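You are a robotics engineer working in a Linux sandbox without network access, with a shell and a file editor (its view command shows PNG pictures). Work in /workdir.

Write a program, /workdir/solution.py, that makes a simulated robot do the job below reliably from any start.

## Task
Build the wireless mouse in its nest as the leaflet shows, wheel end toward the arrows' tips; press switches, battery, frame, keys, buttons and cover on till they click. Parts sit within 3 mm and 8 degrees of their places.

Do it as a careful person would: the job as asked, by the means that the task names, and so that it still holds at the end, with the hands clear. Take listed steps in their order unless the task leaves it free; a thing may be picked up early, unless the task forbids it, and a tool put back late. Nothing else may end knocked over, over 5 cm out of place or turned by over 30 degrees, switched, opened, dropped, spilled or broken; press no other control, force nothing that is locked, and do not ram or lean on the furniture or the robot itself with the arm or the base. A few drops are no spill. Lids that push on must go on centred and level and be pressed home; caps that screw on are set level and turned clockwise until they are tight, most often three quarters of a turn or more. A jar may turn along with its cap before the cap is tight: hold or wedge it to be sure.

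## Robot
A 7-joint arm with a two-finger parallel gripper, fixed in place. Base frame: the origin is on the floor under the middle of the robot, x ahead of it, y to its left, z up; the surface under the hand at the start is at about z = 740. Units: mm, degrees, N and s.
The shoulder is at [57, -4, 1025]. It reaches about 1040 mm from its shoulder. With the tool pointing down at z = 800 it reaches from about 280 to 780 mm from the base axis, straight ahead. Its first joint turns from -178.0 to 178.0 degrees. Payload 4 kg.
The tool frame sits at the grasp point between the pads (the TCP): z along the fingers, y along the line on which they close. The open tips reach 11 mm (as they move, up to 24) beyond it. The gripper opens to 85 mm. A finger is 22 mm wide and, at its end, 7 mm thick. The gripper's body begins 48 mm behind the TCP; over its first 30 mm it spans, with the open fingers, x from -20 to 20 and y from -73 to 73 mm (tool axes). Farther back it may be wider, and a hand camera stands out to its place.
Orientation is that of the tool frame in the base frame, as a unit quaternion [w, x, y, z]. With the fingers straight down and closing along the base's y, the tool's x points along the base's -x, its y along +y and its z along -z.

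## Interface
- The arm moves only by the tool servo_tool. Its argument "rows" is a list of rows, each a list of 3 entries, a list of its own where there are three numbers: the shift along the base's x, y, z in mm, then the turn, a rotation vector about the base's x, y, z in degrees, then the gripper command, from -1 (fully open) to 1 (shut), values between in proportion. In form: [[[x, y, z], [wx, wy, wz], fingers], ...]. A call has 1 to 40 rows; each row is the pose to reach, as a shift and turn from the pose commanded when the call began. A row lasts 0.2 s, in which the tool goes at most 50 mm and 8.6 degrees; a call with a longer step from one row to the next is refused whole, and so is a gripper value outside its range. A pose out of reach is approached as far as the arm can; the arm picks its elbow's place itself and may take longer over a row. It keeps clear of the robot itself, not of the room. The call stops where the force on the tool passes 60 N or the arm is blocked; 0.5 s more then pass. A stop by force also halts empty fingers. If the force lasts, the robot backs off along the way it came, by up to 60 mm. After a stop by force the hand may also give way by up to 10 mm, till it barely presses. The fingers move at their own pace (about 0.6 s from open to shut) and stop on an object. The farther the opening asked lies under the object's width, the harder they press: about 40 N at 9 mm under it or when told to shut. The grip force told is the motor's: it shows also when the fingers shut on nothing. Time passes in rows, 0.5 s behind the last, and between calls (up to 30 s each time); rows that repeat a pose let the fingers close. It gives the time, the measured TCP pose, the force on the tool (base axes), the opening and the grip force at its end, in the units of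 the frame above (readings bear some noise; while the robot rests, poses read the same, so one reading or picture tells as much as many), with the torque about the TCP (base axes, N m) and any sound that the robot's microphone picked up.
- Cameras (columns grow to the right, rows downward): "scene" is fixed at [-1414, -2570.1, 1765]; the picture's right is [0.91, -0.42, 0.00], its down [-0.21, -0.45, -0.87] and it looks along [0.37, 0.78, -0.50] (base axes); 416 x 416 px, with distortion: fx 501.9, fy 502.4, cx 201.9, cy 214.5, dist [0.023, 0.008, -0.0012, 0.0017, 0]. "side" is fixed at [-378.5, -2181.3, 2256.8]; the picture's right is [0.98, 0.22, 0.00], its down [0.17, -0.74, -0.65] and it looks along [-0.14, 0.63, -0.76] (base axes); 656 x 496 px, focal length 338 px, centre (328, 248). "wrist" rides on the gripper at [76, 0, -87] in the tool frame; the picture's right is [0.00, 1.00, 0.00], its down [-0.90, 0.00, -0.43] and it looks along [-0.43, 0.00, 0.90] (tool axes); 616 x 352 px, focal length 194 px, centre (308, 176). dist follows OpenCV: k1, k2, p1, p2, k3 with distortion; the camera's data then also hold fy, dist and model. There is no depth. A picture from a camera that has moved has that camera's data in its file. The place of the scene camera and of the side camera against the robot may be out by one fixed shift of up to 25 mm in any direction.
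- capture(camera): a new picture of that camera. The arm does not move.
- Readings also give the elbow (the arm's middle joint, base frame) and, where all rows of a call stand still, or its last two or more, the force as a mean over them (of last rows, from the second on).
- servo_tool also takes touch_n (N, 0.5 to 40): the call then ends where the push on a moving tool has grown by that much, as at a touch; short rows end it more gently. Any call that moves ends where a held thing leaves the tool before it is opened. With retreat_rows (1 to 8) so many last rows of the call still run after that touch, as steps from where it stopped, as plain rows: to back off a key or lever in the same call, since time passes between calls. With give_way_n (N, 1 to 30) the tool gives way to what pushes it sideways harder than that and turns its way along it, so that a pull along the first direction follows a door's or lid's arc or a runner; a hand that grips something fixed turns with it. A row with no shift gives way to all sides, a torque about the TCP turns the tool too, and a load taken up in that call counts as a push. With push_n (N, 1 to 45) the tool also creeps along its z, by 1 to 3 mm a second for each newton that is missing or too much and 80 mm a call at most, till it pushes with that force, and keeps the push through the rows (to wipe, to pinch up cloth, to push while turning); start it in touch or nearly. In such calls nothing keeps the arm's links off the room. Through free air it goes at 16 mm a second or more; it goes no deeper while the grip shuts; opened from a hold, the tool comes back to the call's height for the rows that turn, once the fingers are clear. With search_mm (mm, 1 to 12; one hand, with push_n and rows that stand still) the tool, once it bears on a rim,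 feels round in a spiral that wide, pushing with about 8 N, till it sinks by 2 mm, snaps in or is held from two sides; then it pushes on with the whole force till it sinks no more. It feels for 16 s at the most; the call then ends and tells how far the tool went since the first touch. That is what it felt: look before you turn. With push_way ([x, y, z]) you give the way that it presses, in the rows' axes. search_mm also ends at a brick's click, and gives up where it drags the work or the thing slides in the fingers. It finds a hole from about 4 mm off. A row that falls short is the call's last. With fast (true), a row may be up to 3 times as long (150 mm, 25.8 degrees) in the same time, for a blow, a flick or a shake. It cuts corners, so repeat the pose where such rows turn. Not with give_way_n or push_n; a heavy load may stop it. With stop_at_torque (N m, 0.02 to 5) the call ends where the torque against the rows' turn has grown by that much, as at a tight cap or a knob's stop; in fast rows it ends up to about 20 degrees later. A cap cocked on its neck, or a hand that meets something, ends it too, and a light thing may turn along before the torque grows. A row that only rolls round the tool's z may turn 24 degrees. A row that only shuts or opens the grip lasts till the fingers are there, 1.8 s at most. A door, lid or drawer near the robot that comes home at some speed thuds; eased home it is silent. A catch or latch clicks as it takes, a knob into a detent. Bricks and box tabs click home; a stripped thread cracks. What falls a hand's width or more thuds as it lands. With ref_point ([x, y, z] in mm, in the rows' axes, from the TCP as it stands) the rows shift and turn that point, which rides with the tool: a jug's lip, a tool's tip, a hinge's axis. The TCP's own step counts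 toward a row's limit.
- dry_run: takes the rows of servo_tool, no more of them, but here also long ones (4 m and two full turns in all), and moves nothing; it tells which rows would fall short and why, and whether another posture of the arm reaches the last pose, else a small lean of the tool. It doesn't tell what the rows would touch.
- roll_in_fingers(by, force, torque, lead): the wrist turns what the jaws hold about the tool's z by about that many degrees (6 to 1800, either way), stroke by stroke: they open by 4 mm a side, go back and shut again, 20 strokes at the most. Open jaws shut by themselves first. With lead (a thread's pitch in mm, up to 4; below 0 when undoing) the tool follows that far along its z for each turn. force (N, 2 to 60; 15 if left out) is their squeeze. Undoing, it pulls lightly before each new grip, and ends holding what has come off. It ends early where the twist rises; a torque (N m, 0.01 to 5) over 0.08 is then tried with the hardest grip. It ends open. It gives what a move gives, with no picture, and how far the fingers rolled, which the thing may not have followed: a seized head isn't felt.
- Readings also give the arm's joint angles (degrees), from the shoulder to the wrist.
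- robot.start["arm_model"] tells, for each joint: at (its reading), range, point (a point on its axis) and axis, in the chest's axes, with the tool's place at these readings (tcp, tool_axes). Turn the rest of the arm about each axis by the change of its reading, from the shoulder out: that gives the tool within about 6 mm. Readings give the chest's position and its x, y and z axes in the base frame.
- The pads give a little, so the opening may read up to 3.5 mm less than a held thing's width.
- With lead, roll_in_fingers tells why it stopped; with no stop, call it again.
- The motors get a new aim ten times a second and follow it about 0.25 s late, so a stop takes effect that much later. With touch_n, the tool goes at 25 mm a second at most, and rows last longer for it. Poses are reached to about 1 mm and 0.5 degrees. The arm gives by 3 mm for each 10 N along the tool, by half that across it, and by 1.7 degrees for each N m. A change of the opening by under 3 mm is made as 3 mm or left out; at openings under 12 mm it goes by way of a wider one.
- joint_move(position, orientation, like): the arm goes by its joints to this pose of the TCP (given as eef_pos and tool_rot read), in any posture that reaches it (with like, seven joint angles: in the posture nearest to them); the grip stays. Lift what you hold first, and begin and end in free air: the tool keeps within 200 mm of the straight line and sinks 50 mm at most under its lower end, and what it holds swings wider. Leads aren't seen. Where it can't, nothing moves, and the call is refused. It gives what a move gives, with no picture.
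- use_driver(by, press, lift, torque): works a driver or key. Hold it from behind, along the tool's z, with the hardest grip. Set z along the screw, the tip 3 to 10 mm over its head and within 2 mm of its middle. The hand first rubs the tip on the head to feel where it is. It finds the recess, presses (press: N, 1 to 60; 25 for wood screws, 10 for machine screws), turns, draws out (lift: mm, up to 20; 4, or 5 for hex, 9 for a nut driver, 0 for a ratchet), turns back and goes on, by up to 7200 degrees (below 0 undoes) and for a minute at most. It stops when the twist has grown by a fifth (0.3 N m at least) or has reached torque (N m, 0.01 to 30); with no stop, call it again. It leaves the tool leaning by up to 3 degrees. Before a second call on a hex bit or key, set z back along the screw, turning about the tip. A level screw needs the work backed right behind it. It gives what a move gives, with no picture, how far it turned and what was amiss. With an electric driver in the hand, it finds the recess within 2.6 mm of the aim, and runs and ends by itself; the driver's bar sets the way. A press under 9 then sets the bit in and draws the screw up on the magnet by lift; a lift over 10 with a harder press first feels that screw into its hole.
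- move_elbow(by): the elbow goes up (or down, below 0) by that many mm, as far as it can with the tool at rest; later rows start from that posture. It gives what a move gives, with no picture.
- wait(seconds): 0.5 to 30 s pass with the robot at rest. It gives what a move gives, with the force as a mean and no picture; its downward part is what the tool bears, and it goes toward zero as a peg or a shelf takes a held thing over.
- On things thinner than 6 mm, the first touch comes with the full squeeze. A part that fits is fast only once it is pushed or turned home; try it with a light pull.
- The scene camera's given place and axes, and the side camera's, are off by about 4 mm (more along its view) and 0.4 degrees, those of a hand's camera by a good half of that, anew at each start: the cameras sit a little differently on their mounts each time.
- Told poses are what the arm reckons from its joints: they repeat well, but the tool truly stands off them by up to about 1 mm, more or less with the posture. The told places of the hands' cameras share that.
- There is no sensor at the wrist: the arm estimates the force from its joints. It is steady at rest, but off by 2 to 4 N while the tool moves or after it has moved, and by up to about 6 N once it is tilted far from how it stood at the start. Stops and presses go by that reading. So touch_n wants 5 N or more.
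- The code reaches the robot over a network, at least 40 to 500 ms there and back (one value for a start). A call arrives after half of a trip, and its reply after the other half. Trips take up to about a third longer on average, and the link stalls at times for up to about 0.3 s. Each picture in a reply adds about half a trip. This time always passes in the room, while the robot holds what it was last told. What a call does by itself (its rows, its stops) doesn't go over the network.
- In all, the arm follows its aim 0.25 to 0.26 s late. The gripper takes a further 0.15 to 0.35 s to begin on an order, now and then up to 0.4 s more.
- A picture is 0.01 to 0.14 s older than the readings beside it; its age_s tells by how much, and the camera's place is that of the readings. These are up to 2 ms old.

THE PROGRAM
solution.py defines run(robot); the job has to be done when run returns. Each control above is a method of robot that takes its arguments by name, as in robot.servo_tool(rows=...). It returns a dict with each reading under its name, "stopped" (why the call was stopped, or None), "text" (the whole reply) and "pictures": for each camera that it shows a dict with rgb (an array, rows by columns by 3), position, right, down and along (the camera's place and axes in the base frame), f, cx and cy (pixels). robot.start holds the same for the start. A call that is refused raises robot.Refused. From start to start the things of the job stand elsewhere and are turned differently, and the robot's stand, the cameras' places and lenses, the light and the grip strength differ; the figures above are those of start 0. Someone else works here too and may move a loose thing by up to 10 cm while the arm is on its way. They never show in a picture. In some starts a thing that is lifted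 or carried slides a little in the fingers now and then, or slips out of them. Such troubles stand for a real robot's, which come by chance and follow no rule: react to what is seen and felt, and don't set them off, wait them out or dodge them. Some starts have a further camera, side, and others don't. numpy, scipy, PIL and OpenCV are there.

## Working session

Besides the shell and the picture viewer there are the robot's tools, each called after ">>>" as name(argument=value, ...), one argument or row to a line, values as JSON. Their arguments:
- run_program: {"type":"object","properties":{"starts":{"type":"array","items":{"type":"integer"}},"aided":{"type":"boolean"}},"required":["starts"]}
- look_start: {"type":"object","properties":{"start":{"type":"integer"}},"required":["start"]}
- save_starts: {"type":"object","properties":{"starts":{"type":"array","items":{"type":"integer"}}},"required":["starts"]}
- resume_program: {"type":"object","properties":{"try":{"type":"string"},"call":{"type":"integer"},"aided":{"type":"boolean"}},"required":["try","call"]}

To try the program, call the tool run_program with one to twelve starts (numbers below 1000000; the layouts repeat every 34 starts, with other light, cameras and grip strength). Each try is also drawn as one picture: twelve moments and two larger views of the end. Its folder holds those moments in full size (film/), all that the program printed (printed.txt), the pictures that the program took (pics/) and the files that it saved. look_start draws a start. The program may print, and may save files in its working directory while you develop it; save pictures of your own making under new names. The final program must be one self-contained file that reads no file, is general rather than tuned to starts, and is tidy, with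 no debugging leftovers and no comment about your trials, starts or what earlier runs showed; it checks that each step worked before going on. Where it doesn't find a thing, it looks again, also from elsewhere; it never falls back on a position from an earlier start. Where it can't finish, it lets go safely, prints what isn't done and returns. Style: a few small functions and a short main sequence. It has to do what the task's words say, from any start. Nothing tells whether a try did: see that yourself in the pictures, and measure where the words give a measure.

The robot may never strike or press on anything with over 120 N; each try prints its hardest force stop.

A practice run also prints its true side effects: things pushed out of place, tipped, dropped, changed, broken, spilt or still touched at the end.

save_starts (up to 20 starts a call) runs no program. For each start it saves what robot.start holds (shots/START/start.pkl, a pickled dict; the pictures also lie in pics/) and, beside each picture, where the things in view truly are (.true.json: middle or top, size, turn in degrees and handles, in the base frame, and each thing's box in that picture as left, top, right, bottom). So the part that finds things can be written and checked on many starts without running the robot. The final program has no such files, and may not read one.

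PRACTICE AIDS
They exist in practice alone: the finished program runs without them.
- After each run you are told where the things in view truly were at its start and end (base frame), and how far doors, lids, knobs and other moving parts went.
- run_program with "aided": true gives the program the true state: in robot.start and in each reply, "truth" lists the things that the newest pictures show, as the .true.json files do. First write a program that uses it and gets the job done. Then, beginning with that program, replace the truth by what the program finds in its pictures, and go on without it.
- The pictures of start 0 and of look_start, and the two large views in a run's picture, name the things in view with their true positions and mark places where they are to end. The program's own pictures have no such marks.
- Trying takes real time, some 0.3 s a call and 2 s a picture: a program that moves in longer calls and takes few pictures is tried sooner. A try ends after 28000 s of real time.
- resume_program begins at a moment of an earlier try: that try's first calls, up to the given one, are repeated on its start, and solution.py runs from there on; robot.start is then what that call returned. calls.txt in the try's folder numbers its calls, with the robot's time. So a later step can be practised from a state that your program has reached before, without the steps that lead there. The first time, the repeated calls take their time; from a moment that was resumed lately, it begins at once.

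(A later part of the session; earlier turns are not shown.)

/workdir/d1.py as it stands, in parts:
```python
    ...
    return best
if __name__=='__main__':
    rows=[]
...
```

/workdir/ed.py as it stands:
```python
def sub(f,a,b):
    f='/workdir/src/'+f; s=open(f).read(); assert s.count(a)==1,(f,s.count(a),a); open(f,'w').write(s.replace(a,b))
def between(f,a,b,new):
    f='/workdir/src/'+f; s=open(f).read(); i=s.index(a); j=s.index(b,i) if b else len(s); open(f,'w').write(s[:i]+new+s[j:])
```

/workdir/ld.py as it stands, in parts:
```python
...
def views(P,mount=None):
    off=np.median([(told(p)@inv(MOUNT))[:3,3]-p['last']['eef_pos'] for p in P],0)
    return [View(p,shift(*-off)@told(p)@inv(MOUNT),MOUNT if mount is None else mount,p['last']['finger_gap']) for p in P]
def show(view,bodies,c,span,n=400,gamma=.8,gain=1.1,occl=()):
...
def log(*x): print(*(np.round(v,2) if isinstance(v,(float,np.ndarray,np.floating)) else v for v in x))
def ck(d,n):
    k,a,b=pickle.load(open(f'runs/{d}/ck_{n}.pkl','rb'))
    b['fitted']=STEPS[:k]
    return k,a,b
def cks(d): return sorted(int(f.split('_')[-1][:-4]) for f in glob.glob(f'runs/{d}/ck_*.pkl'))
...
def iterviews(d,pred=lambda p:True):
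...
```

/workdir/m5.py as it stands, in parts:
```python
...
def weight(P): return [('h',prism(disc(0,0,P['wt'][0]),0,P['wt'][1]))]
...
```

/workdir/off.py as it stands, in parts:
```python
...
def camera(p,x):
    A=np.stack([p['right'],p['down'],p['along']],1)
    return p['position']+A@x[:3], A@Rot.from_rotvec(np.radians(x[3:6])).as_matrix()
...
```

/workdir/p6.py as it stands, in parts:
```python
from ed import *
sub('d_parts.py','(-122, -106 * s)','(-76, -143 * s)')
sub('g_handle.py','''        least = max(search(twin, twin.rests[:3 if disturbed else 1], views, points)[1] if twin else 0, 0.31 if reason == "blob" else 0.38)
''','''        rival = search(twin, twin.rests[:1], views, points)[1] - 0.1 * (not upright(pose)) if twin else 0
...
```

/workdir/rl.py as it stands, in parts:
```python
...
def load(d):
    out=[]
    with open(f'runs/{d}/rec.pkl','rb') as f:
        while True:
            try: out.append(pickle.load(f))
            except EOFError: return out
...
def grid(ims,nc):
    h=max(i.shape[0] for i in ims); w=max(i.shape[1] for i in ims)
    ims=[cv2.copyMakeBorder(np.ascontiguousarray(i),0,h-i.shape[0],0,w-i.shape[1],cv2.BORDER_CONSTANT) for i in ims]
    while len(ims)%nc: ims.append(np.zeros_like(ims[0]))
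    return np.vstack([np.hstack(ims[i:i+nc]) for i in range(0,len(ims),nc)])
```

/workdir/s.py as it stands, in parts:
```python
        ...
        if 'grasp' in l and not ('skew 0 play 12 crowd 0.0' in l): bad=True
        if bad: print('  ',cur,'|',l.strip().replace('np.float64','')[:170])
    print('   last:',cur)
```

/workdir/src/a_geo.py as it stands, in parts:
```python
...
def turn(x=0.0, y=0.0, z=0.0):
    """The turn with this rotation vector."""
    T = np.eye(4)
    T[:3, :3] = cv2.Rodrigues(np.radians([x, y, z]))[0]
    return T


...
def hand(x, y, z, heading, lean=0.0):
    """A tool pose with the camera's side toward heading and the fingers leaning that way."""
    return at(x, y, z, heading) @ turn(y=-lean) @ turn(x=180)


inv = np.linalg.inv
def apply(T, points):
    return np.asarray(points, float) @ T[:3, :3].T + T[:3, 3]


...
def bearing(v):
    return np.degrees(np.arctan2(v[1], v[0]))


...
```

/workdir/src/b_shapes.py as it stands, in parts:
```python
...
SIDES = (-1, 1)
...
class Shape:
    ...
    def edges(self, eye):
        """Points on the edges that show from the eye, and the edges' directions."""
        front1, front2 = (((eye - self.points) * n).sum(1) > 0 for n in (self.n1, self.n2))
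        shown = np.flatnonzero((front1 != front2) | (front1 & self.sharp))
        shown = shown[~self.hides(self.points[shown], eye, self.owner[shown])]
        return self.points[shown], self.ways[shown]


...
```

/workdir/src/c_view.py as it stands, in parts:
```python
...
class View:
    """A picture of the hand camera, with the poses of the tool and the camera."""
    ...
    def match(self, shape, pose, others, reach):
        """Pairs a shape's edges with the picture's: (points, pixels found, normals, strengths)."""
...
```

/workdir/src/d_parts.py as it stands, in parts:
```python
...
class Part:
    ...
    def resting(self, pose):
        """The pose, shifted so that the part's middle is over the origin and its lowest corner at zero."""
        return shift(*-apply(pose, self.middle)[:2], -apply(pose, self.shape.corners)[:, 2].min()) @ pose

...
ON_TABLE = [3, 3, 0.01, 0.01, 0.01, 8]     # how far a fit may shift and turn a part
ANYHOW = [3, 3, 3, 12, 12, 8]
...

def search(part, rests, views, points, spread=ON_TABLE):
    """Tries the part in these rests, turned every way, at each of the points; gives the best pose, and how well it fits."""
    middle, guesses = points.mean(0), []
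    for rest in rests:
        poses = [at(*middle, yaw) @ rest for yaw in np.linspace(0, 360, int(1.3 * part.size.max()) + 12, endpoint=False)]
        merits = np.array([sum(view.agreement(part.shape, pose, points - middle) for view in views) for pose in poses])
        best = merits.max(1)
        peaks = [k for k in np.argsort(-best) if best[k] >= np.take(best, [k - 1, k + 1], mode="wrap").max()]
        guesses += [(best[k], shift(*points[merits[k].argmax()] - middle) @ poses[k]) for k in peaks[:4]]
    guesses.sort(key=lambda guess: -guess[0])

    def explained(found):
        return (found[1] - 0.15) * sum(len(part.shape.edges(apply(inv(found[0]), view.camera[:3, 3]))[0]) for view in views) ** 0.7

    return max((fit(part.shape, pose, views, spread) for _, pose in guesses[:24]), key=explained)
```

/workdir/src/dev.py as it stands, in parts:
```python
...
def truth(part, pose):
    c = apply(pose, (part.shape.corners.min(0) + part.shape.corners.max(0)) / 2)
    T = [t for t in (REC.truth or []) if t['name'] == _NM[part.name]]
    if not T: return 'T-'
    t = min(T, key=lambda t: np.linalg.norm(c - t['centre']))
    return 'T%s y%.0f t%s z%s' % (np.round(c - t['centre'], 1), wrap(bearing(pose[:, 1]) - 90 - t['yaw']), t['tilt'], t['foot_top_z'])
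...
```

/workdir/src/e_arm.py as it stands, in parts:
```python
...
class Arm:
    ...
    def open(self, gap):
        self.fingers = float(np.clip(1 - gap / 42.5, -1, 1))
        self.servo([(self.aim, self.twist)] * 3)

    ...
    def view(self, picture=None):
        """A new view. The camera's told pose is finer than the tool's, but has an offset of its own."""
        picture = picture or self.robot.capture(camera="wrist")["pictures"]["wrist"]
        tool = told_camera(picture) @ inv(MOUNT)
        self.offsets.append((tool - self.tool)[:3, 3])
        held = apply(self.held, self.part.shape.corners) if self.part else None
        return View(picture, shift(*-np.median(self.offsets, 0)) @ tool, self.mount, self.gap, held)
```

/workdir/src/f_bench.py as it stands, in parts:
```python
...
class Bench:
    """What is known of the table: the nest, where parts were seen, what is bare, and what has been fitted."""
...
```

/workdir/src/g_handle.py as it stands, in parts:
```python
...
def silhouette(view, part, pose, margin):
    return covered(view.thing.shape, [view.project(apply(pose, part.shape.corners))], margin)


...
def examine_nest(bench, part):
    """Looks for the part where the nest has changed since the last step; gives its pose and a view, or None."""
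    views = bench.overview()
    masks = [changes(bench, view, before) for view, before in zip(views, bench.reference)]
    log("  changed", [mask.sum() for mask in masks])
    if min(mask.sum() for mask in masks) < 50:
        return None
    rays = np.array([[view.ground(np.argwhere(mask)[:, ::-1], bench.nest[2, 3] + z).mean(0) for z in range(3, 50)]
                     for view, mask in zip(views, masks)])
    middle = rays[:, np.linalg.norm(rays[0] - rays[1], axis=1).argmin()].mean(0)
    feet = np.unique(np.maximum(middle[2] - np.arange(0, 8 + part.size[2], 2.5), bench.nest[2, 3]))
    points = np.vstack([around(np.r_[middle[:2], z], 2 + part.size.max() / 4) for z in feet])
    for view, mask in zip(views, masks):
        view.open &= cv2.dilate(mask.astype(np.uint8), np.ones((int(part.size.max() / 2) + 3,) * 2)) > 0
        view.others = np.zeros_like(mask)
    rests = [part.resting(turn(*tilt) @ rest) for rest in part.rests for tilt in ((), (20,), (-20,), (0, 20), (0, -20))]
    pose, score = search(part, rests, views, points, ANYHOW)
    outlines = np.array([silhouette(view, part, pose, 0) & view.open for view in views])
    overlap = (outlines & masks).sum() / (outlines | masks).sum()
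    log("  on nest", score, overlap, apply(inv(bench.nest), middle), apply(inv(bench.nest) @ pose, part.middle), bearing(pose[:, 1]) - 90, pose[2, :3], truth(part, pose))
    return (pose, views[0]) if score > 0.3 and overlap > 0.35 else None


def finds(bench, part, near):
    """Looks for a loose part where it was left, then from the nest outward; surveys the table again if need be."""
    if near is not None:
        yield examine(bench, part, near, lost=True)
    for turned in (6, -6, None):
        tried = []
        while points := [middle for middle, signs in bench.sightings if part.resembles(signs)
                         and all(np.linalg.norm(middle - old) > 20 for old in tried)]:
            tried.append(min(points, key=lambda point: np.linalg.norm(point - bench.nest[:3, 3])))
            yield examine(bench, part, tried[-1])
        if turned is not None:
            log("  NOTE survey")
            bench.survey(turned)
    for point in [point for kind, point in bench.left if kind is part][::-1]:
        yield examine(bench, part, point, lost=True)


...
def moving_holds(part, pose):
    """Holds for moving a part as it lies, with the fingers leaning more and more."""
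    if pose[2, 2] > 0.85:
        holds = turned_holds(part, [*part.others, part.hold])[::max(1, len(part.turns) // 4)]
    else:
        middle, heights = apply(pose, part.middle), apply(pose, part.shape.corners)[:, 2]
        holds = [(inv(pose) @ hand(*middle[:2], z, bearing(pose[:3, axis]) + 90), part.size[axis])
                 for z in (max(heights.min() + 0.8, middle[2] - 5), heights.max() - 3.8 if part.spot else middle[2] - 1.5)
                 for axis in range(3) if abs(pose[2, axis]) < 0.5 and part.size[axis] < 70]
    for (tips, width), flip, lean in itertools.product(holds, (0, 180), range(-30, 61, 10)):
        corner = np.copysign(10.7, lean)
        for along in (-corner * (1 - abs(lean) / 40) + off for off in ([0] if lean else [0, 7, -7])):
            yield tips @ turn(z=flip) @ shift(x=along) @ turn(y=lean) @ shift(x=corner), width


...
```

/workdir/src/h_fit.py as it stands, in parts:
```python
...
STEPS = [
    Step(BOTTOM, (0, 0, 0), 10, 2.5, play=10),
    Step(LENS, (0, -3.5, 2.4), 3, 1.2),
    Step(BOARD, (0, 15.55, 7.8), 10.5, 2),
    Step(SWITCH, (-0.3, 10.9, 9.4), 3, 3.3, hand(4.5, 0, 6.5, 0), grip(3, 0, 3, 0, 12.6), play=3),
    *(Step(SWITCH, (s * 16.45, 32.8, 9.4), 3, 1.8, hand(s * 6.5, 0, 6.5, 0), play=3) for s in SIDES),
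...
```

```bash
cd /workdir && cat u13.py; cat u12.py; cat u11.py; grep -n "on nest\|changed\|TROUBLE\|==" runs/036_start26/out.txt | sed 's/np.float64//g' | cut -c1-220 | tail -50
```

```text
from ld import *
d='036_start26'
k,a,b=ck(d,396)
V={v.call:v for v in iterviews(d,lambda p:390<=p['call']<=440)}
N=b['nest']
print([(c,np.round((inv(N)@v.tool)[:3,3]).tolist()) for c,v in V.items()])
P=apply(N,[13,-35,10])
cs=[c for c in V if c>408][:8]
cv2.imwrite('v/a.png',grid([show(V[c],[],P,60,n=300,gamma=.6) for c in cs],4))
from ld import *
V={v.call:v for v in iterviews('038_start21',lambda p:p['call'] in (93,95,162,164))}
V2={v.call:v for v in iterviews('036_start22',lambda p:p['call'] in (674,678,704))}
C=[(LEFT,1,[V[93],V[95]],(398,-540,739.97)),(RIGHT,-1,[V[162],V[164]],(531,-336,739.97)),(LEFT,1,list(V2.values()),(442,511,740.47))]
for part,s,W,c in C:
    P=np.array(c); pose0,sc=search(part,part.rests,W,around(P,8)); row=[sc]
    for ins in ([],[1.2],[1.6],[2.0],[0,1.6],[0]):
        S=Shape(smooth=[np.r_[BUTTON_TOP, BUTTON_TOP * [1, 1, 0]] * [s, 1, 1]],inner=[level(inset(BUTTON_TOP[[0, 4, 5, 6, 7, 8, 9], :2], i), 0) * [s, 1, 1] for i in ins])
        row.append(fit(S,pose0,W,ON_TABLE)[1])
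    print(part.name,pose0[2,2],np.array(row))
from ld import *
V={v.call:v for v in iterviews('038_start21',lambda p:p['call'] in (93,95,162,164))}
V2={v.call:v for v in iterviews('036_start22',lambda p:p['call'] in (674,678,704))}
C=[(LEFT,1,[V[93],V[95]],(398,-540,739.97)),(RIGHT,-1,[V[162],V[164]],(531,-336,739.97)),(LEFT,1,list(V2.values()),(442,511,740.47))]
for part,s,W,c in C:
    P=np.array(c); pose0,_=search(part,part.rests[1:2],W,around(P,8))
    m=apply(pose0,part.middle); row=[]
    for az in range(-10,100,15):
        dn=np.array([-s*np.sin(np.radians(18))*np.sin(np.radians(az)),np.sin(np.radians(18))*np.cos(np.radians(az)),np.cos(np.radians(18))])
        ax=np.cross(dn,[0,0,-1]); ax/=np.linalg.norm(ax); R=part.resting(turn(*ax*162))
        R=at(*m[:2],c[2],bearing(pose0[:,1])-bearing(R[:,1]))@R
        p,sc=max((fit(part.shape,shift(dx,dy)@R,W,[3,3,1,.01,.01,8]) for dx,dy in ((0,0),(1.5,0),(-1.5,0),(0,1.5),(0,-1.5))),key=lambda f:f[1])
        row.append((az,round(sc,2),round(p[2,3]-R[2,3],1)))
    print(part.name,[tuple(map(float,r)) for r in row])
4:== bottom call 50
14:== lens call 73
28:== board call 115
38:== switch call 139
44:  TROUBLE 154 it slipped out of the fingers t 310.6 in nest [-135.34  -54.38   87.89]
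45:  changed [np.int64(36), np.int64(18)]
61:== switch call 199
86:== switch call 274
105:== wheel call 324
119:== weight call 360
133:== weight call 396
138:  TROUBLE 408 it slipped out of the fingers t 835.0 in nest [  3.4  -36.41  67.29]
139:  changed [np.int64(503), np.int64(525)]
140:  on nest 0.62 0.5 [ 13.05 -34.91  10.  ] [ 16.88 -34.44  12.  ] -61.7 [-0.92  0.38  0.05] T[ 2.8 -3.3  2.3] y101 t53 z[751.0, 769.0]
143:  TROUBLE 420 the fingers missed it t 858.4 in nest [ 16.86 -25.12  41.29]
144:  changed [np.int64(478), np.int64(475)]
145:  on nest 0.6 0.59 [ 12.71 -35.92   8.  ] [ 14.74 -37.77   7.52] -220.32 [-0.96 -0.26 -0.08] T[-1.1 -3.1 -2.2] y-77 t55 z[751.0, 769.0]
147:  TROUBLE 431 the fingers met something t 885.3 in nest [ 15.38 -44.64  33.29]
148:  changed [np.int64(798), np.int64(708)]
149:  on nest 0.55 0.31 [ 15.89 -29.66  11.  ] [ 16.18 -32.85  12.85] -243.39 [-0.94  0.33 -0.04] T[ 4.4 -1.7  3.2] y-99 t56 z[751.0, 769.0]
161:== weight call 464
```

```bash
cd /workdir && sed -n 133,200p runs/036_start26/out.txt | sed 's/np.float64//g' | cut -c1-200; python u13.py
```

```text
== weight call 396
  examine weight blob 2 0.63 True True [480.77 329.99 740.31] -112.31 1.0 T[ 0.8 -0.   0.2] y24 t0 z[740.0, 754.0]
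  grasp skew 0 play 12 crowd 0.0 [537.66  -0.42   0.  ] 9.8
  grip t 829.6 9.9 9.8 [-0.6   0.37 -0.16] hover 0.62 [0.   0.04 0.14]
  held [-0.12 -0.07  0.  ] [-0.01  0.04  0.01] 0.59 slid [-1.76 -0.09  2.78] 2.17 0.7 T[-0.3 -0.   0.3] y173 t1 z[762.0, 776.0]
  TROUBLE 408 it slipped out of the fingers t 835.0 in nest [  3.4  -36.41  67.29]
  changed [np.int64(503), np.int64(525)]
  on nest 0.62 0.5 [ 13.05 -34.91  10.  ] [ 16.88 -34.44  12.  ] -61.7 [-0.92  0.38  0.05] T[ 2.8 -3.3  2.3] y101 t53 z[751.0, 769.0]
  grasp skew 0 play 12 crowd 0.0 [616. -23.  -0.] 13.8
  grip t 858.4 0.0 13.8 [-1.53  2.83  6.7 ] hover 0.69 [0.69 0.41 0.33]
  TROUBLE 420 the fingers missed it t 858.4 in nest [ 16.86 -25.12  41.29]
  changed [np.int64(478), np.int64(475)]
  on nest 0.6 0.59 [ 12.71 -35.92   8.  ] [ 14.74 -37.77   7.52] -220.32 [-0.96 -0.26 -0.08] T[-1.1 -3.1 -2.2] y-77 t55 z[751.0, 769.0]
  grasp skew 0 play 5 crowd 41.23 [598.98  -2.09  40.  ] 13.8
  TROUBLE 431 the fingers met something t 885.3 in nest [ 15.38 -44.64  33.29]
  changed [np.int64(798), np.int64(708)]
  on nest 0.55 0.31 [ 15.89 -29.66  11.  ] [ 16.18 -32.85  12.85] -243.39 [-0.94  0.33 -0.04] T[ 4.4 -1.7  3.2] y-99 t56 z[751.0, 769.0]
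  examine weight point 2 0.4 False False [458.98 459.73 745.11] -150.68 0.0 T[  7.  -15.7 -14.9] y-7 t56 z[751.0, 769.0]
  examine weight new 2 0.55 False False [448.16 505.58 745.11] 46.29 -0.0 T[ 25.9  20.6 -13.9] y-106 t0 z[752.0, 766.0]
  examine weight blob 1 0.6 True True [676.83 249.88 740.31] -247.92 1.0 T[-0.2 -0.1  0.2] y146 t0 z[740.0, 754.0]
  grasp skew 0 play 12 crowd 0.0 [668.43   0.03   0.  ] 9.8
  grip t 926.7 9.7 9.8 [0.05 0.05 0.12] hover 0.74 [0.15 0.08 0.22]
  held [-0.35 -0.05  0.  ] [-0.02  0.02  0.01] 0.68 slid [-1.46 -0.09  1.95] 2.9 0.8 T[-0.4  0.3 -0.1] y57 t0 z[762.0, 776.0]
  held [0.34 0.02 0.  ] [-0.   -0.03 -0.05] 0.61 slid [-3.01 -0.07  1.67] -9.02 0.64 T[ 0.1  0.3 -0.4] y57 t0 z[777.0, 791.0]
  base [0.29 0.36 0.  ] 0.16 0.61
  DEPTH [0.15 0.28 0.36]
  base [ 0.1  0.2 -0. ] 0.01 0.61
  SEAT [ 0.22  0.18 -1.02] -0.26 0.48 T[-0.1  0.2 -0.4] y57 t0 z[752.0, 766.0]
== weight call 464
  NOTE survey
  NOTE survey
  examine weight point 2 0.48 True False [431.62 480.91 745.11] -35.66 -0.0 T[  0.2  -2.1 -13.9] y66 t0 z[752.0, 766.0]
  examine weight new 2 0.5 False False [455.08 498.11 745.11] 45.54 -0.0 T[ 22.9  24.  -13.9] y148 t0 z[752.0, 766.0]
  examine weight point 2 0.47 True False [440.48 472.45 745.11] -36.74 0.0 T[ -1.   -1.7 -14.9] y98 t61 z[752.0, 768.0]
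  examine weight new 2 0.54 False False [475.99 518.99 745.11] -140.01 -0.0 T[ 33.7  35.6 -13.9] y-38 t0 z[752.0, 766.0]
  examine weight point 2 0.5 True False [443.71 471.46 745.11] -209.87 -0.0 T[  0.7  -4.1 -13.9] y-108 t0 z[752.0, 766.0]
  examine weight new 2 0.51 False False [465.1  506.63 745.11] -136.81 -0.0 T[ 23.1  22.9 -13.9] y-35 t0 z[752.0, 766.0]
  examine weight point 2 0.01 False False [408.41 386.16 740.31] -24.85 1.0 T-
  examine weight new 2 0.4 False False [436.63 421.02 745.11] 38.05 -0.0 T-
GAVE UP no weight is to be seen
[(394, [-44.0, -55.0, 56.0]), (396, [-44.0, 20.0, 55.0]), (398, [131.0, -165.0, 63.0]), (400, [219.0, -175.0, 63.0]), (403, [137.0, -108.0, 49.0]), (407, [137.0, -107.0, 45.0]), (413, [-43.0, -55.0, 56.0]), (415, [-44.0, 19.0, 56.0]), (418, [19.0, -28.0, 61.0]), (425, [-44.0, -55.0, 56.0]), (427, [-44.0, 20.0, 56.0]), (430, [15.0, -45.0, 58.0]), (438, [-44.0, -56.0, 56.0]), (440, [-44.0, 19.0, 56.0])]
```

View /workdir/v/a.png

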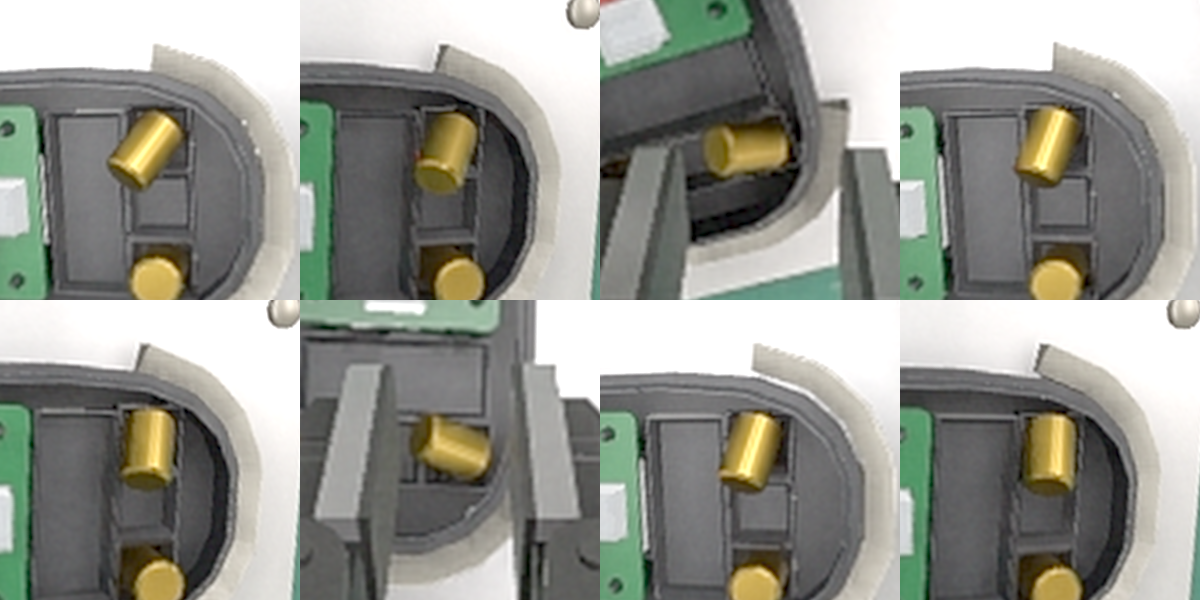

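```bash
cd /workdir && grep -n "on nest\|changed" runs/*/out.txt | sed 's/np.float64//g; s/np.int64//g' | cut -c1-210
```

```text
runs/007_start5/out.txt:24:-1 85.1 85.1 [400.1, 440.0, 751.2] [1.1, -0.4, 0.6] stopped in row 18: the force on the tool changed by as much as was asked; the commanded pose now lies on the row's line, as far alo
runs/007_start5/out.txt:27:-0.7 72.3 72.3 [400.8, 440.0, 755.8] [-0.1, 1.5, 0.6] stopped in row 16: the force on the tool changed by as much as was asked; the commanded pose now lies on the row's line, as far a
runs/007_start5/out.txt:30:-0.4 59.2 59.2 [400.3, 439.8, 759.4] [-1.4, -0.4, 0.3] stopped in row 12: the force on the tool changed by as much as was asked; the commanded pose now lies on the row's line, as far 
runs/007_start5/out.txt:33:-0.1 47.4 47.4 [400.1, 440.1, 761.6] [-2.4, 0.1, -0.8] stopped in row 10: the force on the tool changed by as much as was asked; the commanded pose now lies on the row's line, as far 
runs/007_start5/out.txt:36:0.2 34.6 34.6 [399.8, 440.4, 763.3] [-0.8, -0.8, -0.1] stopped in row 10: the force on the tool changed by as much as was asked; the commanded pose now lies on the row's line, as far 
runs/007_start5/out.txt:39:0.5 21.1 21.1 [400.4, 439.6, 764.2] [0.1, 0.4, 0.2] stopped in row 10: the force on the tool changed by as much as was asked; the commanded pose now lies on the row's line, as far alo
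runs/007_start5/out.txt:42:0.7 12.5 12.5 [399.8, 439.9, 764.5] [-0.6, -0.2, 1.5] stopped in row 9: the force on the tool changed by as much as was asked; the commanded pose now lies on the row's line, as far al
runs/007_start5/out.txt:45:0.8 8.3 8.3 [400.2, 439.9, 764.7] [-0.4, 0.2, 2.0] stopped in row 9: the force on the tool changed by as much as was asked; the commanded pose now lies on the row's line, as far along
runs/007_start5/out.txt:48:0.9 3.2 3.2 [400.5, 440.1, 764.5] [-0.9, 0.0, 1.1] stopped in row 9: the force on the tool changed by as much as was asked; the commanded pose now lies on the row's line, as far along
runs/007_start5/out.txt:51:1 0.0 0.0 [400.3, 440.4, 764.1] [-0.4, 0.6, -0.3] stopped in row 9: the force on the tool changed by as much as was asked; the commanded pose now lies on the row's line, as far along 
runs/007_start5/out.txt:67:   touch [400.3, 440.4, 766.8] [-0.5, -1.5, -1.3] [-0.09, 0.17, -0.04] stopped in row 26: the force on the tool changed by as much as was asked; the commanded pose now lies on the row
runs/007_start5/out.txt:69:   touch [399.9, 440.3, 766.6] [-2.6, -2.3, -0.6] [-0.02, -0.16, 0.0] stopped in row 26: the force on the tool changed by as much as was asked; the commanded pose now lies on the row'
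runs/007_start5/out.txt:71:   touch [400.1, 439.5, 766.5] [-2.0, -1.2, -0.2] [-0.06, -0.2, 0.08] stopped in row 26: the force on the tool changed by as much as was asked; the commanded pose now lies on the row'
runs/007_start5/out.txt:73:   touch [400.1, 440.3, 766.5] [-4.3, -0.4, -1.2] [-0.32, -0.27, 0.24] stopped in row 27: the force on the tool changed by as much as was asked; the commanded pose now lies on the row
runs/007_start5/out.txt:75:   touch [400.2, 440.0, 766.4] [-2.3, -0.3, -0.3] [-0.21, -0.16, 0.17] stopped in row 26: the force on the tool changed by as much as was asked; the commanded pose now lies on the row
runs/007_start5/out.txt:77:   touch [400.1, 439.9, 765.0] [-0.6, 2.5, -1.1] [-0.31, -0.11, -0.06] stopped in row 26: the force on the tool changed by as much as was asked; the commanded pose now lies on the row
runs/007_start5/out.txt:79:   touch [399.7, 440.1, 762.8] [2.0, 3.1, -0.5] [-0.14, -0.02, 0.0] stopped in row 29: the force on the tool changed by as much as was asked; the commanded pose now lies on the row's 
runs/007_start5/out.txt:81:   touch [400.3, 440.3, 760.2] [0.2, 3.0, -0.2] [0.03, -0.2, -0.24] stopped in row 30: the force on the tool changed by as much as was asked; the commanded pose now lies on the row's 
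runs/012_start5/out.txt:9:    servo {'touch_n': 6} [ 0.77  0.23  4.43 -0.17  0.04 -0.23] stopped in row 14: the force on the tool changed by as much as was asked; the commanded pose now lies on the row's line, 
runs/012_start5/out.txt:20:    servo {'touch_n': 6} [0.58 0.35 3.8  0.02 0.33 0.1 ] stopped in row 10: the force on the tool changed by as much as was asked; the commanded pose now lies on the row's line, as fa
runs/012_start5/out.txt:31:    servo {'touch_n': 6} [ 0.05 -0.11  3.98  0.04 -0.04 -0.21] stopped in row 19: the force on the tool changed by as much as was asked; the commanded pose now lies on the row's line,
runs/028_start5/out.txt:20:  changed 1606 106.78
runs/028_start5/out.txt:21:  on nest 0.69 [ 0.58 -4.37  9.03] -89.31 [ 0.    0.77 -0.64] T[-0.7  0.1  0.4] y179 t130 z[750.0, 769.0]
runs/028_start5/out.txt:64:  changed 15998 43.46
runs/028_start5/out.txt:65:  on nest 0.69 [-2.3  -5.78  1.83] -269.85 [-0.93  0.01  0.36] T[-24.2  68.    9.2] y49 t90 z[740.0, 746.0]
runs/028_start5/out.txt:68:  changed 20076 65.62
runs/028_start5/out.txt:69:  on nest 0.99 [-4.82 -5.   -1.08] -89.38 [-0.94 -0.05 -0.35] T[-23.4  70.5   6.3] y-130 t90 z[740.0, 746.0]
runs/028_start5/out.txt:72:  changed 236 66.69
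runs/028_start5/out.txt:73:  on nest 0.53 [38.71 14.48 37.44] -268.69 [-0.98  0.04 -0.19] T[-4.  26.9 44.8] y50 t90 z[740.0, 746.0]
runs/028_start5/out.txt:76:  changed 12832 50.05
runs/028_start5/out.txt:77:  on nest 0.69 [-1.74 -2.9   7.48] -180.91 [-0.93 -0.16 -0.33] T[-21.3  67.4  14.9] y138 t90 z[740.0, 746.0]
runs/028_start5/out.txt:101:  changed 3306 177.71
runs/028_start5/out.txt:102:  on nest 0.53 [ 8.3  -2.86 38.43] -90.16 [-0.88  0.07  0.46] T[-24.3  -7.6  32.8] y3 t0 z[752.0, 760.0]
runs/028_start5/out.txt:105:  changed 3446 179.1
runs/028_start5/out.txt:106:  on nest 0.77 [ 4.09  1.3  -1.32] -178.92 [-0.97 -0.04 -0.23] T[-20.1  -3.4  -6.9] y-86 t0 z[752.0, 760.0]
runs/028_start5/out.txt:109:  changed 15984 178.59
runs/028_start5/out.txt:111:  on nest 0.95 [-3.83  0.23  0.01] -178.46 [-0.93  0.33  0.13] T[-19.1   0.5  -8.6] y-125 t90 z[752.0, 765.0]
runs/028_start5/out.txt:114:  changed 17572 183.72
runs/028_start5/out.txt:115:  on nest 0.61 [-5.09 -6.82 -0.79] 1.11 [-0.94  0.02 -0.33] T[-29.2   1.7  -9.4] y54 t90 z[752.0, 765.0]
runs/029_start2/out.txt:8:  changed 0
runs/029_start2/out.txt:26:  changed 781
runs/029_start2/out.txt:27:  on nest 0.71 0.9 [ 4.3  -7.59  4.04] 67.68 [ 0.08  0.16 -0.98] T[-1.7 -1.7 -7.8] y178 t15 z[752.0, 771.0]
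runs/029_start2/out.txt:30:  changed 742
runs/029_start2/out.txt:31:  on nest 0.74 0.94 [ 4.64 -8.16  4.49] 69.01 [ 0.32  0.16 -0.94] T[-1.9 -2.3 -7.3] y178 t15 z[752.0, 771.0]
runs/029_start2/out.txt:35:  changed 746
runs/029_start2/out.txt:36:  on nest 0.74 0.95 [ 4.57 -7.49  4.39] 65.95 [ 0.09  0.15 -0.98] T[-1.4 -1.8 -7.4] y177 t15 z[752.0, 771.0]
runs/029_start2/out.txt:40:  changed 752
runs/029_start2/out.txt:41:  on nest 0.73 0.97 [  4.31 -10.32   4.92] 67.47 [ 0.34  0.16 -0.92] T[-1.6 -2.6 -6.9] y178 t18 z[752.0, 772.0]
runs/029_start2/out.txt:45:  changed 762
runs/029_start2/out.txt:46:  on nest 0.7 0.94 [ 3.12 -8.5   5.01] -115.13 [-0.08 -0.16 -0.98] T[-1.2 -1.5 -6.8] y-3 t16 z[752.0, 772.0]
runs/029_start2/out.txt:50:  changed 757
runs/029_start2/out.txt:51:  on nest 0.75 0.94 [ 3.07 -7.82  4.73] -116.48 [-0.09 -0.16 -0.98] T[-0.7 -2.  -7.1] y-2 t15 z[752.0, 771.0]
runs/029_start2/out.txt:55:  changed 749
runs/029_start2/out.txt:56:  on nest 0.71 0.95 [ 3.64 -8.29  5.42] -117.44 [-0.08 -0.15 -0.98] T[-0.7 -1.7 -6.4] y-3 t17 z[752.0, 772.0]
runs/029_start2/out.txt:60:  changed 736
runs/029_start2/out.txt:61:  on nest 0.69 0.95 [ 3.39 -7.99  4.72] 59.24 [ 0.11  0.15 -0.98] T[-0.6 -2.3 -7.1] y177 t16 z[752.0, 771.0]
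runs/030_start2/out.txt:9:  changed 721
runs/030_start2/out.txt:10:  on nest 0.61 0.93 [ -1.61 -21.9   11.24] -220.02 [0.04 0.42 0.91] T[ 0.  -0.6  0.4] y-0 t27 z[752.0, 770.0]
runs/030_start2/out.txt:50:  changed 241
runs/030_start2/out.txt:51:  on nest 0.71 0.93 [ 0.55 47.03  8.64] -160.07 [ 0.  1. -0.] T[ 0.3 -0.4 -0.2] y-70 t90 z[752.0, 765.0]
runs/030_start2/out.txt:54:  changed 250
runs/030_start2/out.txt:55:  on nest 0.76 0.92 [-0.14 46.72  8.71] -176.69 [ 0.01  1.   -0.  ] T[ 0.6 -0.2 -0.1] y-87 t90 z[752.0, 765.0]
runs/030_start2/out.txt:58:  changed 254
runs/030_start2/out.txt:59:  on nest 0.72 0.9 [ 0.21 46.79  8.97] -237.36 [0. 1. 0.] T[ 0.9 -0.4  0.1] y-147 t90 z[752.0, 765.0]
runs/030_start2/out.txt:62:  changed 253
runs/030_start2/out.txt:63:  on nest 0.77 0.92 [ 0.49 46.71  8.41] -126.04 [ 0.  1. -0.] T[ 0.  -0.6 -0.4] y-36 t90 z[752.0, 765.0]
runs/030_start2/out.txt:66:  changed 246
runs/030_start2/out.txt:67:  on nest 0.76 0.91 [ 0.16 46.54  9.  ] -176.03 [ 0.  1. -0.] T[ 0.7 -0.5  0.2] y-86 t90 z[752.0, 765.0]
runs/030_start2/out.txt:70:  changed 242
runs/030_start2/out.txt:71:  on nest 0.78 0.92 [ 1.18 46.76  8.65] -228.88 [0. 1. 0.] T[ 0.6 -0.1 -0.2] y-138 t90 z[752.0, 765.0]
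runs/030_start2/out.txt:74:  changed 241
runs/030_start2/out.txt:75:  on nest 0.77 0.91 [-0.04 46.54  9.  ] -217.66 [-0.  1. -0.] T[ 0.5 -0.4  0.2] y-128 t90 z[752.0, 765.0]
runs/030_start2/out.txt:78:  changed 247
runs/030_start2/out.txt:79:  on nest 0.76 0.87 [ 0.08 46.81  8.92] 82.19 [ 0.    1.   -0.01] T[ 0.8 -0.3  0.1] y172 t90 z[752.0, 765.0]
runs/031_start2/out.txt:15:  changed 390
runs/031_start2/out.txt:16:  on nest 0.74 0.79 [43.98 23.23  3.24] -70.8 [-1.   -0.02 -0.03] T[0.2 0.  0.4] y-180 t90 z[750.0, 756.0]
runs/031_start2/out.txt:51:  changed 23
runs/031_start2/out.txt:52:  on nest 0.56 1.0 [ 16.53 -17.26   9.56] -223.5 [-0.96  0.09 -0.27] T[ -8.9 -32.2  -3.3] y-179 t0 z[760.0, 767.0]
runs/031_start2/out.txt:55:  changed 37
runs/031_start2/out.txt:56:  on nest 0.7 0.92 [16.42 32.95  6.74] -44.38 [-0.09 -0.04  1.  ] T[26.6  3.4 -6.1] y1 t0 z[760.0, 767.0]
runs/031_start2/out.txt:59:  changed 123
runs/031_start2/out.txt:60:  on nest 0.68 0.46 [-0.01 10.38 13.03] -45.92 [0.01 0.01 1.  ] T[-0.  -0.9  0.2] y-1 t0 z[760.0, 767.0]
runs/031_start2/out.txt:66:  changed 30
runs/031_start2/out.txt:67:  on nest 0.56 1.0 [ 23.82 -16.48  16.12] -43.14 [-0.22 -0.09  0.97] T[ -2.2 -36.8   3.3] y2 t0 z[760.0, 767.0]
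runs/031_start2/out.txt:71:  changed 171
runs/031_start2/out.txt:72:  on nest 0.49 0.45 [22.04 19.39 40.14] -226.96 [-0.94 -0.01 -0.34] T[ 21.9 -10.2  27.3] y178 t0 z[760.0, 767.0]
runs/031_start2/out.txt:79:  changed 207
runs/031_start2/out.txt:80:  on nest 0.53 0.36 [25.28 18.03 42.22] -221.0 [-0.96  0.26  0.03] T[ 23.3 -13.4  29.4] y-176 t0 z[760.0, 767.0]
runs/031_start2/out.txt:132:  changed 676
runs/031_start2/out.txt:133:  on nest 0.45 0.91 [-15.17 -36.57  17.6 ] -51.54 [-0.07  0.38  0.92] T[-1.   0.6 -1.2] y-94 t88 z[754.0, 783.0]
runs/031_start2/out.txt:152:  changed 73
runs/031_start2/out.txt:153:  on nest 0.52 0.48 [13.78 33.05  8.89] -137.61 [-1.   -0.07 -0.07] T[-27.2  36.3  14.1] y-1 t90 z[739.0, 751.0]
runs/031_start2/out.txt:174:  changed 376
runs/031_start2/out.txt:175:  on nest 0.57 0.7 [-16.13  -3.53   7.12] 45.55 [-0.99 -0.01 -0.1 ] T[-3.3 -1.4 -7.7] y2 t93 z[759.0, 772.0]
runs/031_start2/out.txt:178:  changed 379
runs/031_start2/out.txt:179:  on nest 0.55 0.74 [-15.94  -3.28   7.34] -137.91 [-0.93 -0.34  0.1 ] T[-2.9 -1.3 -7.5] y179 t94 z[759.0, 771.0]
runs/031_start2/out.txt:182:  changed 390
runs/031_start2/out.txt:183:  on nest 0.55 0.82 [-12.29   0.62  18.64] -222.67 [-0.95 -0.04 -0.31] T[ 2.4 -1.2  3.8] y94 t94 z[759.0, 772.0]
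runs/031_start2/out.txt:187:  changed 382
runs/031_start2/out.txt:188:  on nest 0.56 0.81 [-14.15   0.4   14.93] -41.33 [-0.93 -0.36 -0.01] T[0.9 0.  0.1] y-84 t94 z[759.0, 772.0]
runs/031_start2/out.txt:192:  changed 337
runs/031_start2/out.txt:193:  on nest 0.54 0.86 [-13.49   0.5   16.06] -226.37 [-0.96 -0.29 -0.03] T[ 1.5 -1.4  1.2] y90 t87 z[758.0, 771.0]
runs/031_start2/out.txt:198:  changed 365
runs/031_start2/out.txt:199:  on nest 0.71 0.84 [-18.78  -0.19  15.46] -224.81 [-0.98  0.03 -0.21] T[ 0.2 -0.1  0.6] y90 t84 z[759.0, 772.0]
runs/031_start2/out.txt:203:  changed 336
runs/031_start2/out.txt:204:  on nest 0.7 0.94 [-18.37  -0.26  15.6 ] -224.41 [-0.94 -0.34 -0.02] T[ 0.5 -0.5  0.8] y91 t88 z[759.0, 771.0]
runs/031_start2/out.txt:208:  changed 353
runs/031_start2/out.txt:209:  on nest 0.69 0.88 [-18.34  -0.19  13.75] -225.48 [-0.94 -0.34 -0.03] T[-0.5 -0.4 -1.1] y90 t86 z[758.0, 771.0]
runs/032_start2/out.txt:21:  changed [(36), (10)]
runs/032_start2/out.txt:41:  changed [(38), (44)]
runs/032_start2/out.txt:74:  changed [(2201), (1966)]
runs/032_start2/out.txt:75:  on nest 0.48 0.6 [31.17 16.84  8.  ] [31.91 17.19 10.89] -168.79 [ 0.15 -0.37  0.92] T[-0.6 -0.7 -2.9] y-5 t32 z[750.0, 777.0]
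runs/032_start2/out.txt:98:  changed [(8354), (8079)]
runs/032_start2/out.txt:99:  on nest 0.32 0.55 [-1.16 42.41  6.  ] [-2.39 49.79  7.03] -84.2 [-0.01 -0.    1.  ] T[-3.8  1.6 -7.8] y-6 t14 z[742.0, 787.0]
runs/032_start2/out.txt:102:  changed [(8229), (8199)]
runs/032_start2/out.txt:103:  on nest 0.33 0.54 [-1.36 42.33  6.  ] [-0.2  51.11  9.46] -84.32 [ 0.03 -0.02  1.  ] T[-1.3  1.  -5.4] y-6 t14 z[742.0, 787.0]
runs/032_start2/out.txt:136:  changed [(667), (603)]
runs/032_start2/out.txt:137:  on nest 0.7 0.6 [-16.68  26.78  24.  ] [-15.18  26.91  27.25] -248.42 [ 0.03 -0.01  1.  ] T[ 1.  -0.5 -0.6] y180 t0 z[770.0, 786.0]
runs/032_start2/out.txt:174:  changed [(797), (808)]
runs/032_start2/out.txt:175:  on nest 0.69 0.6 [11.62  5.69 23.  ] [12.15  4.19 25.31] -108.37 [-0.04  0.96 -0.28] T[ 0.2 -0.9 -1.5] y-171 t105 z[770.0, 783.0]
runs/032_start2/out.txt:185:  changed [(1188), (1020)]
runs/032_start2/out.txt:186:  on nest 0.68 0.44 [13.08  6.49 31.  ] [14.55  5.59 25.3 ] -138.4 [ 0.05  0.98 -0.19] T[-0.1 -0.6 -0.5] y164 t102 z[770.0, 782.0]
runs/032_start2/out.txt:289:  changed [(4), (155)]
runs/033_start10/out.txt:77:  changed [(44), (46)]
runs/033_start10/out.txt:181:  changed [(10), (4)]
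runs/033_start11/out.txt:228:  changed [(14), (12)]
runs/033_start3/out.txt:227:  changed [(41), (40)]
runs/033_start6/out.txt:181:  changed [(32), (0)]
runs/033_start6/out.txt:189:  changed [(50), (10)]
runs/034_start14/out.txt:66:  changed [(42), (26)]
runs/034_start14/out.txt:87:  changed [(70), (32)]
runs/034_start14/out.txt:152:  changed [(13), (14)]
runs/034_start14/out.txt:222:  changed [(24), (0)]
runs/034_start14/out.txt:285:  changed [(36), (8)]
runs/034_start16/out.txt:20:  changed [(50), (16)]
runs/034_start16/out.txt:26:  changed [(17), (66)]
runs/034_start16/out.txt:63:  changed [(52), (28)]
runs/034_start16/out.txt:225:  changed [(38), (0)]
runs/034_start17/out.txt:19:  changed [(170), (37)]
runs/034_start17/out.txt:24:  changed [(12), (29)]
runs/034_start17/out.txt:29:  changed [(65), (20)]
runs/034_start17/out.txt:34:  changed [(10), (28)]
runs/034_start17/out.txt:39:  changed [(4), (0)]
runs/034_start17/out.txt:45:  changed [(273), (14)]
runs/034_start17/out.txt:50:  changed [(0), (32)]
runs/034_start17/out.txt:55:  changed [(28), (30)]
runs/034_start18/out.txt:11:  changed [(0), (0)]
runs/034_start18/out.txt:136:  changed [(67), (26)]
runs/034_start18/out.txt:152:  changed [(14), (52)]
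runs/034_start18/out.txt:201:  changed [(19), (44)]
runs/034_start20/out.txt:129:  changed [(19), (35)]
runs/036_start18/out.txt:107:  changed [(6), (60)]
runs/036_start18/out.txt:137:  changed [(14), (57)]
runs/036_start18/out.txt:194:  changed [(55), (4)]
runs/036_start21/out.txt:57:  changed [(0), (34)]
runs/036_start21/out.txt:169:  changed [(7), (4)]
runs/036_start22/out.txt:237:  changed [(67), (87)]
runs/036_start22/out.txt:238:  on nest 0.36 0.04 [ 21.06 -28.64  26.  ] [ 14.79 -19.15  14.54] -46.05 [ 0.37 -0.04  0.93] T[  17.5 -101.1   24. ] y-179 t162 z[727.0, 756.0]
runs/036_start24/out.txt:113:  changed [(23), (18)]
runs/036_start26/out.txt:45:  changed [(36), (18)]
runs/036_start26/out.txt:139:  changed [(503), (525)]
runs/036_start26/out.txt:140:  on nest 0.62 0.5 [ 13.05 -34.91  10.  ] [ 16.88 -34.44  12.  ] -61.7 [-0.92  0.38  0.05] T[ 2.8 -3.3  2.3] y101 t53 z[751.0, 769.0]
runs/036_start26/out.txt:144:  changed [(478), (475)]
runs/036_start26/out.txt:145:  on nest 0.6 0.59 [ 12.71 -35.92   8.  ] [ 14.74 -37.77   7.52] -220.32 [-0.96 -0.26 -0.08] T[-1.1 -3.1 -2.2] y-77 t55 z[751.0, 769.0]
runs/036_start26/out.txt:148:  changed [(798), (708)]
runs/036_start26/out.txt:149:  on nest 0.55 0.31 [ 15.89 -29.66  11.  ] [ 16.18 -32.85  12.85] -243.39 [-0.94  0.33 -0.04] T[ 4.4 -1.7  3.2] y-99 t56 z[751.0, 769.0]
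```

```bash
cd /workdir && cp -r src bak/src_038 && python - <<'E'
from ed import *
sub('d_parts.py','def search(part, rests, views, points, spread=ON_TABLE):','def search(part, rests, views, points, spread=ON_TABLE, weight=lambda pose: 1):')
sub('d_parts.py','''        return (found[1] - 0.15) * sum(len(part.shape.edges(apply(inv(found[0]), view.camera[:3, 3]))[0]) for view in views) ** 0.7
''','''        length = sum(len(part.shape.edges(apply(inv(found[0]), view.camera[:3, 3]))[0]) for view in views)
        return (found[1] - 0.15) * length ** 0.7 * weight(found[0])
''')
between('g_handle.py','    rests = [part.resting(turn(*tilt) @ rest)','def finds','''
    def overlap(pose):
        outlines = np.array([silhouette(view, part, pose, 0) & view.open for view in views])
        return (outlines & masks).sum() / (outlines | masks).sum()

    tilts = [(), *((s * angle, 0) for s in SIDES for angle in (20, 40)), *((0, s * angle) for s in SIDES for angle in (20, 40))]
    pose, score = search(part, [part.resting(turn(*tilt) @ rest) for rest in part.rests for tilt in tilts], views, points, ANYHOW, overlap)
    log("  on nest", score, overlap(pose), apply(inv(bench.nest), middle), apply(inv(bench.nest) @ pose, part.middle), bearing(pose[:, 1]) - 90, pose[2, :3], truth(part, pose))
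    return (pose, views[0]) if score > 0.3 and overlap(pose) > 0.22 else None


''')
between('g_handle.py','        middle, heights = apply(pose, part.middle)','    for (tips, width), flip, lean','''        middle, heights = apply(pose, part.middle), apply(pose, part.shape.corners)[:, 2]
        axes = min((pose @ turn(z=angle) for angle in part.turns), key=lambda turned: abs(turned[2, 0]))
        depths = {max(heights.min() + 0.8, middle[2] - 5), middle[2] - 1.5, max(middle[2] - 1.5, heights.max() - (3.8 if part.spot else 7.5))}
        holds = [(inv(pose) @ hand(*middle[:2], z, bearing(axes[:3, axis]) + 90), part.size[axis]) for z in sorted(depths)
                 for axis in range(3) if abs(axes[2, axis]) < max(0.4, abs(axes[2, :3]).min() + 0.1) and part.size[axis] < 70]
''')
E
cat > w1.py <<'E'
# offline examine_nest on recorded cases
from ld import *
import re,time
def cases(d):
    L=load(d); out=[]
    cs=cks(d)
    for l in open(f'runs/{d}/out.txt'):
        m=re.match(r'  TROUBLE (\d+)',l)
        if m: last=int(m.group(1))
        if l.startswith('  on nest'): out.append(last)
    return out
def test(d,c,pic=None):
    n=max(x for x in cks(d) if x<=c); k,a,b=ck(d,n)
    bench=Bench(None); vars(bench).update(b)
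    bench.reference=[View.__new__(View) for _ in range(2)]
    for r,o in zip(bench.reference,b['reference']): vars(r).update(o); r.rgb=r.rgb.astype(np.float32); r.colour=r.colour.astype(np.float32)
    V=[v for v in iterviews(d,lambda p:c<p['call']<c+25) if abs((inv(b['nest'])@v.tool)[0,3]+44)<2][:2]
    bench.overview=lambda:V
    global REC
    class REC: truth=V[1].truth+V[0].truth
    t=time.time(); r=examine_nest(bench,STEPS[k].part); print(d,c,STEPS[k].part.name,round(time.time()-t,1))
    if r and pic is not None: pic+= [show(v,[(STEPS[k].part.shape,r[0])],apply(r[0],STEPS[k].part.middle),max(40,1.4*STEPS[k].part.size.max()),n=200,gamma=.6) for v in V]
    return bench,r,V
if __name__=='__main__':
    pic=[]
    for d in sys.argv[1:]:
        for c in cases(d):
            try: test(d,c,pic)
            except Exception as e: print(d,c,repr(e))
    cv2.imwrite('v/a.png',grid(pic,6))
E
python w1.py 036_start26 032_start2 036_start22 2>&1 | sed 's/np.int64//g' | cut -c1-200
```

```text
  changed [(503), (525)]
036_start26 408 NameError("name 'REC' is not defined")
  changed [(478), (475)]
036_start26 420 NameError("name 'REC' is not defined")
  changed [(799), (700)]
036_start26 431 NameError("name 'REC' is not defined")
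  changed [(2197), (1966)]
032_start2 778 NameError("name 'REC' is not defined")
  changed [(8354), (8080)]
032_start2 845 NameError("name 'REC' is not defined")
  changed [(8227), (8200)]
032_start2 855 NameError("name 'REC' is not defined")
  changed [(667), (603)]
032_start2 961 NameError("name 'REC' is not defined")
  changed [(797), (807)]
032_start2 1082 NameError("name 'REC' is not defined")
  changed [(1187), (1015)]
032_start2 1095 NameError("name 'REC' is not defined")
  changed [(69), (87)]
036_start22 667 NameError("name 'REC' is not defined")
Traceback (most recent call last):
  File "/workdir/w1.py", line 30, in <module>
    cv2.imwrite('v/a.png',grid(pic,6))
                          ~~~~^^^^^^^
  File "/workdir/rl.py", line 17, in grid
    h=max(i.shape[0] for i in ims); w=max(i.shape[1] for i in ims)
ValueError: max() iterable argument is empty
```

```bash
cd /workdir && sed -i 's/^from ld import \*/import ld\nfrom ld import */; s/^    global REC$//; s/^    class REC: truth=V\[1\].truth+V\[0\].truth/    ld.REC=type("R",(),{"truth":V[1].truth+V[0].truth})/' w1.py && python w1.py 036_start26 032_start2 036_start22 2>&1 | sed 's/np.int64//g' | cut -c1-200
```

```text
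  changed [(503), (525)]
  on nest 0.64 0.76 [ 13.05 -34.91  10.  ] [ 12.25 -34.22   9.77] -174.41 [-0.    0.73  0.68] T[-0.3  0.2  0.1] y-11 t53 z[751.0, 769.0]
036_start26 408 weight 1.5
  changed [(478), (475)]
  on nest 0.52 0.84 [ 12.71 -35.92   8.  ] [ 12.53 -35.24   8.62] -161.04 [-0.    0.71  0.71] T[-0.8  0.2 -1.1] y-18 t55 z[751.0, 769.0]
036_start26 420 weight 1.5
  changed [(799), (700)]
  on nest 0.53 0.39 [ 15.84 -29.7   11.  ] [ 15.54 -34.81  12.24] -67.4 [-0.77 -0.63  0.06] T[ 2.6 -2.6  2.6] y77 t56 z[751.0, 769.0]
036_start26 431 weight 1.6
  changed [(2197), (1966)]
  on nest 0.47 0.61 [31.18 16.83  8.  ] [31.95 17.23 10.98] -168.85 [ 0.15 -0.38  0.92] T[-0.6 -0.7 -2.9] y-5 t32 z[750.0, 777.0]
032_start2 778 battery 8.4
  changed [(8354), (8080)]
  on nest 0.31 0.53 [-1.16 42.4   6.  ] [-1.86 49.42  7.99] -88.2 [-0.04 -0.02 -1.  ] T[-3.7  1.  -6.8] y-10 t14 z[742.0, 787.0]
032_start2 845 frame 186.1
  changed [(8227), (8200)]
  on nest 0.3 0.56 [-1.36 42.33  6.  ] [-1.94 46.25  7.13] -81.57 [ 0.01 -0.04 -1.  ] T[-6.  -1.2 -7.7] y-4 t14 z[742.0, 787.0]
032_start2 855 frame 114.4
  changed [(667), (603)]
  on nest 0.7 0.6 [-16.68  26.78  24.  ] [-15.2   26.91  27.24] -68.11 [-0.03  0.01  1.  ] T[ 0.9 -0.5 -0.6] y-0 t0 z[770.0, 786.0]
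032_start2 961 key 2.2
  changed [(797), (807)]
  on nest 0.71 0.6 [11.63  5.69 23.  ] [12.14  4.28 25.29] -111.33 [0.02 0.96 0.27] T[ 0.2 -0.8 -1.5] y-174 t105 z[770.0, 783.0]
032_start2 1082 key 2.2
  changed [(1187), (1015)]
  on nest 0.68 0.45 [13.09  6.46 31.  ] [14.36  5.47 25.47] -132.35 [-0.05  0.96  0.26] T[-0.3 -0.6 -0.4] y170 t102 z[770.0, 782.0]
032_start2 1095 key 2.2
  changed [(69), (87)]
  on nest 0.38 0.03 [ 21.08 -28.71  26.  ] [ 20.86 -18.05  29.19] -224.68 [-0.75  0.66  0.01] T[  22.6 -104.6   38.7] y2 t162 z[727.0, 756.0]
036_start22 667 left button 80.4
```

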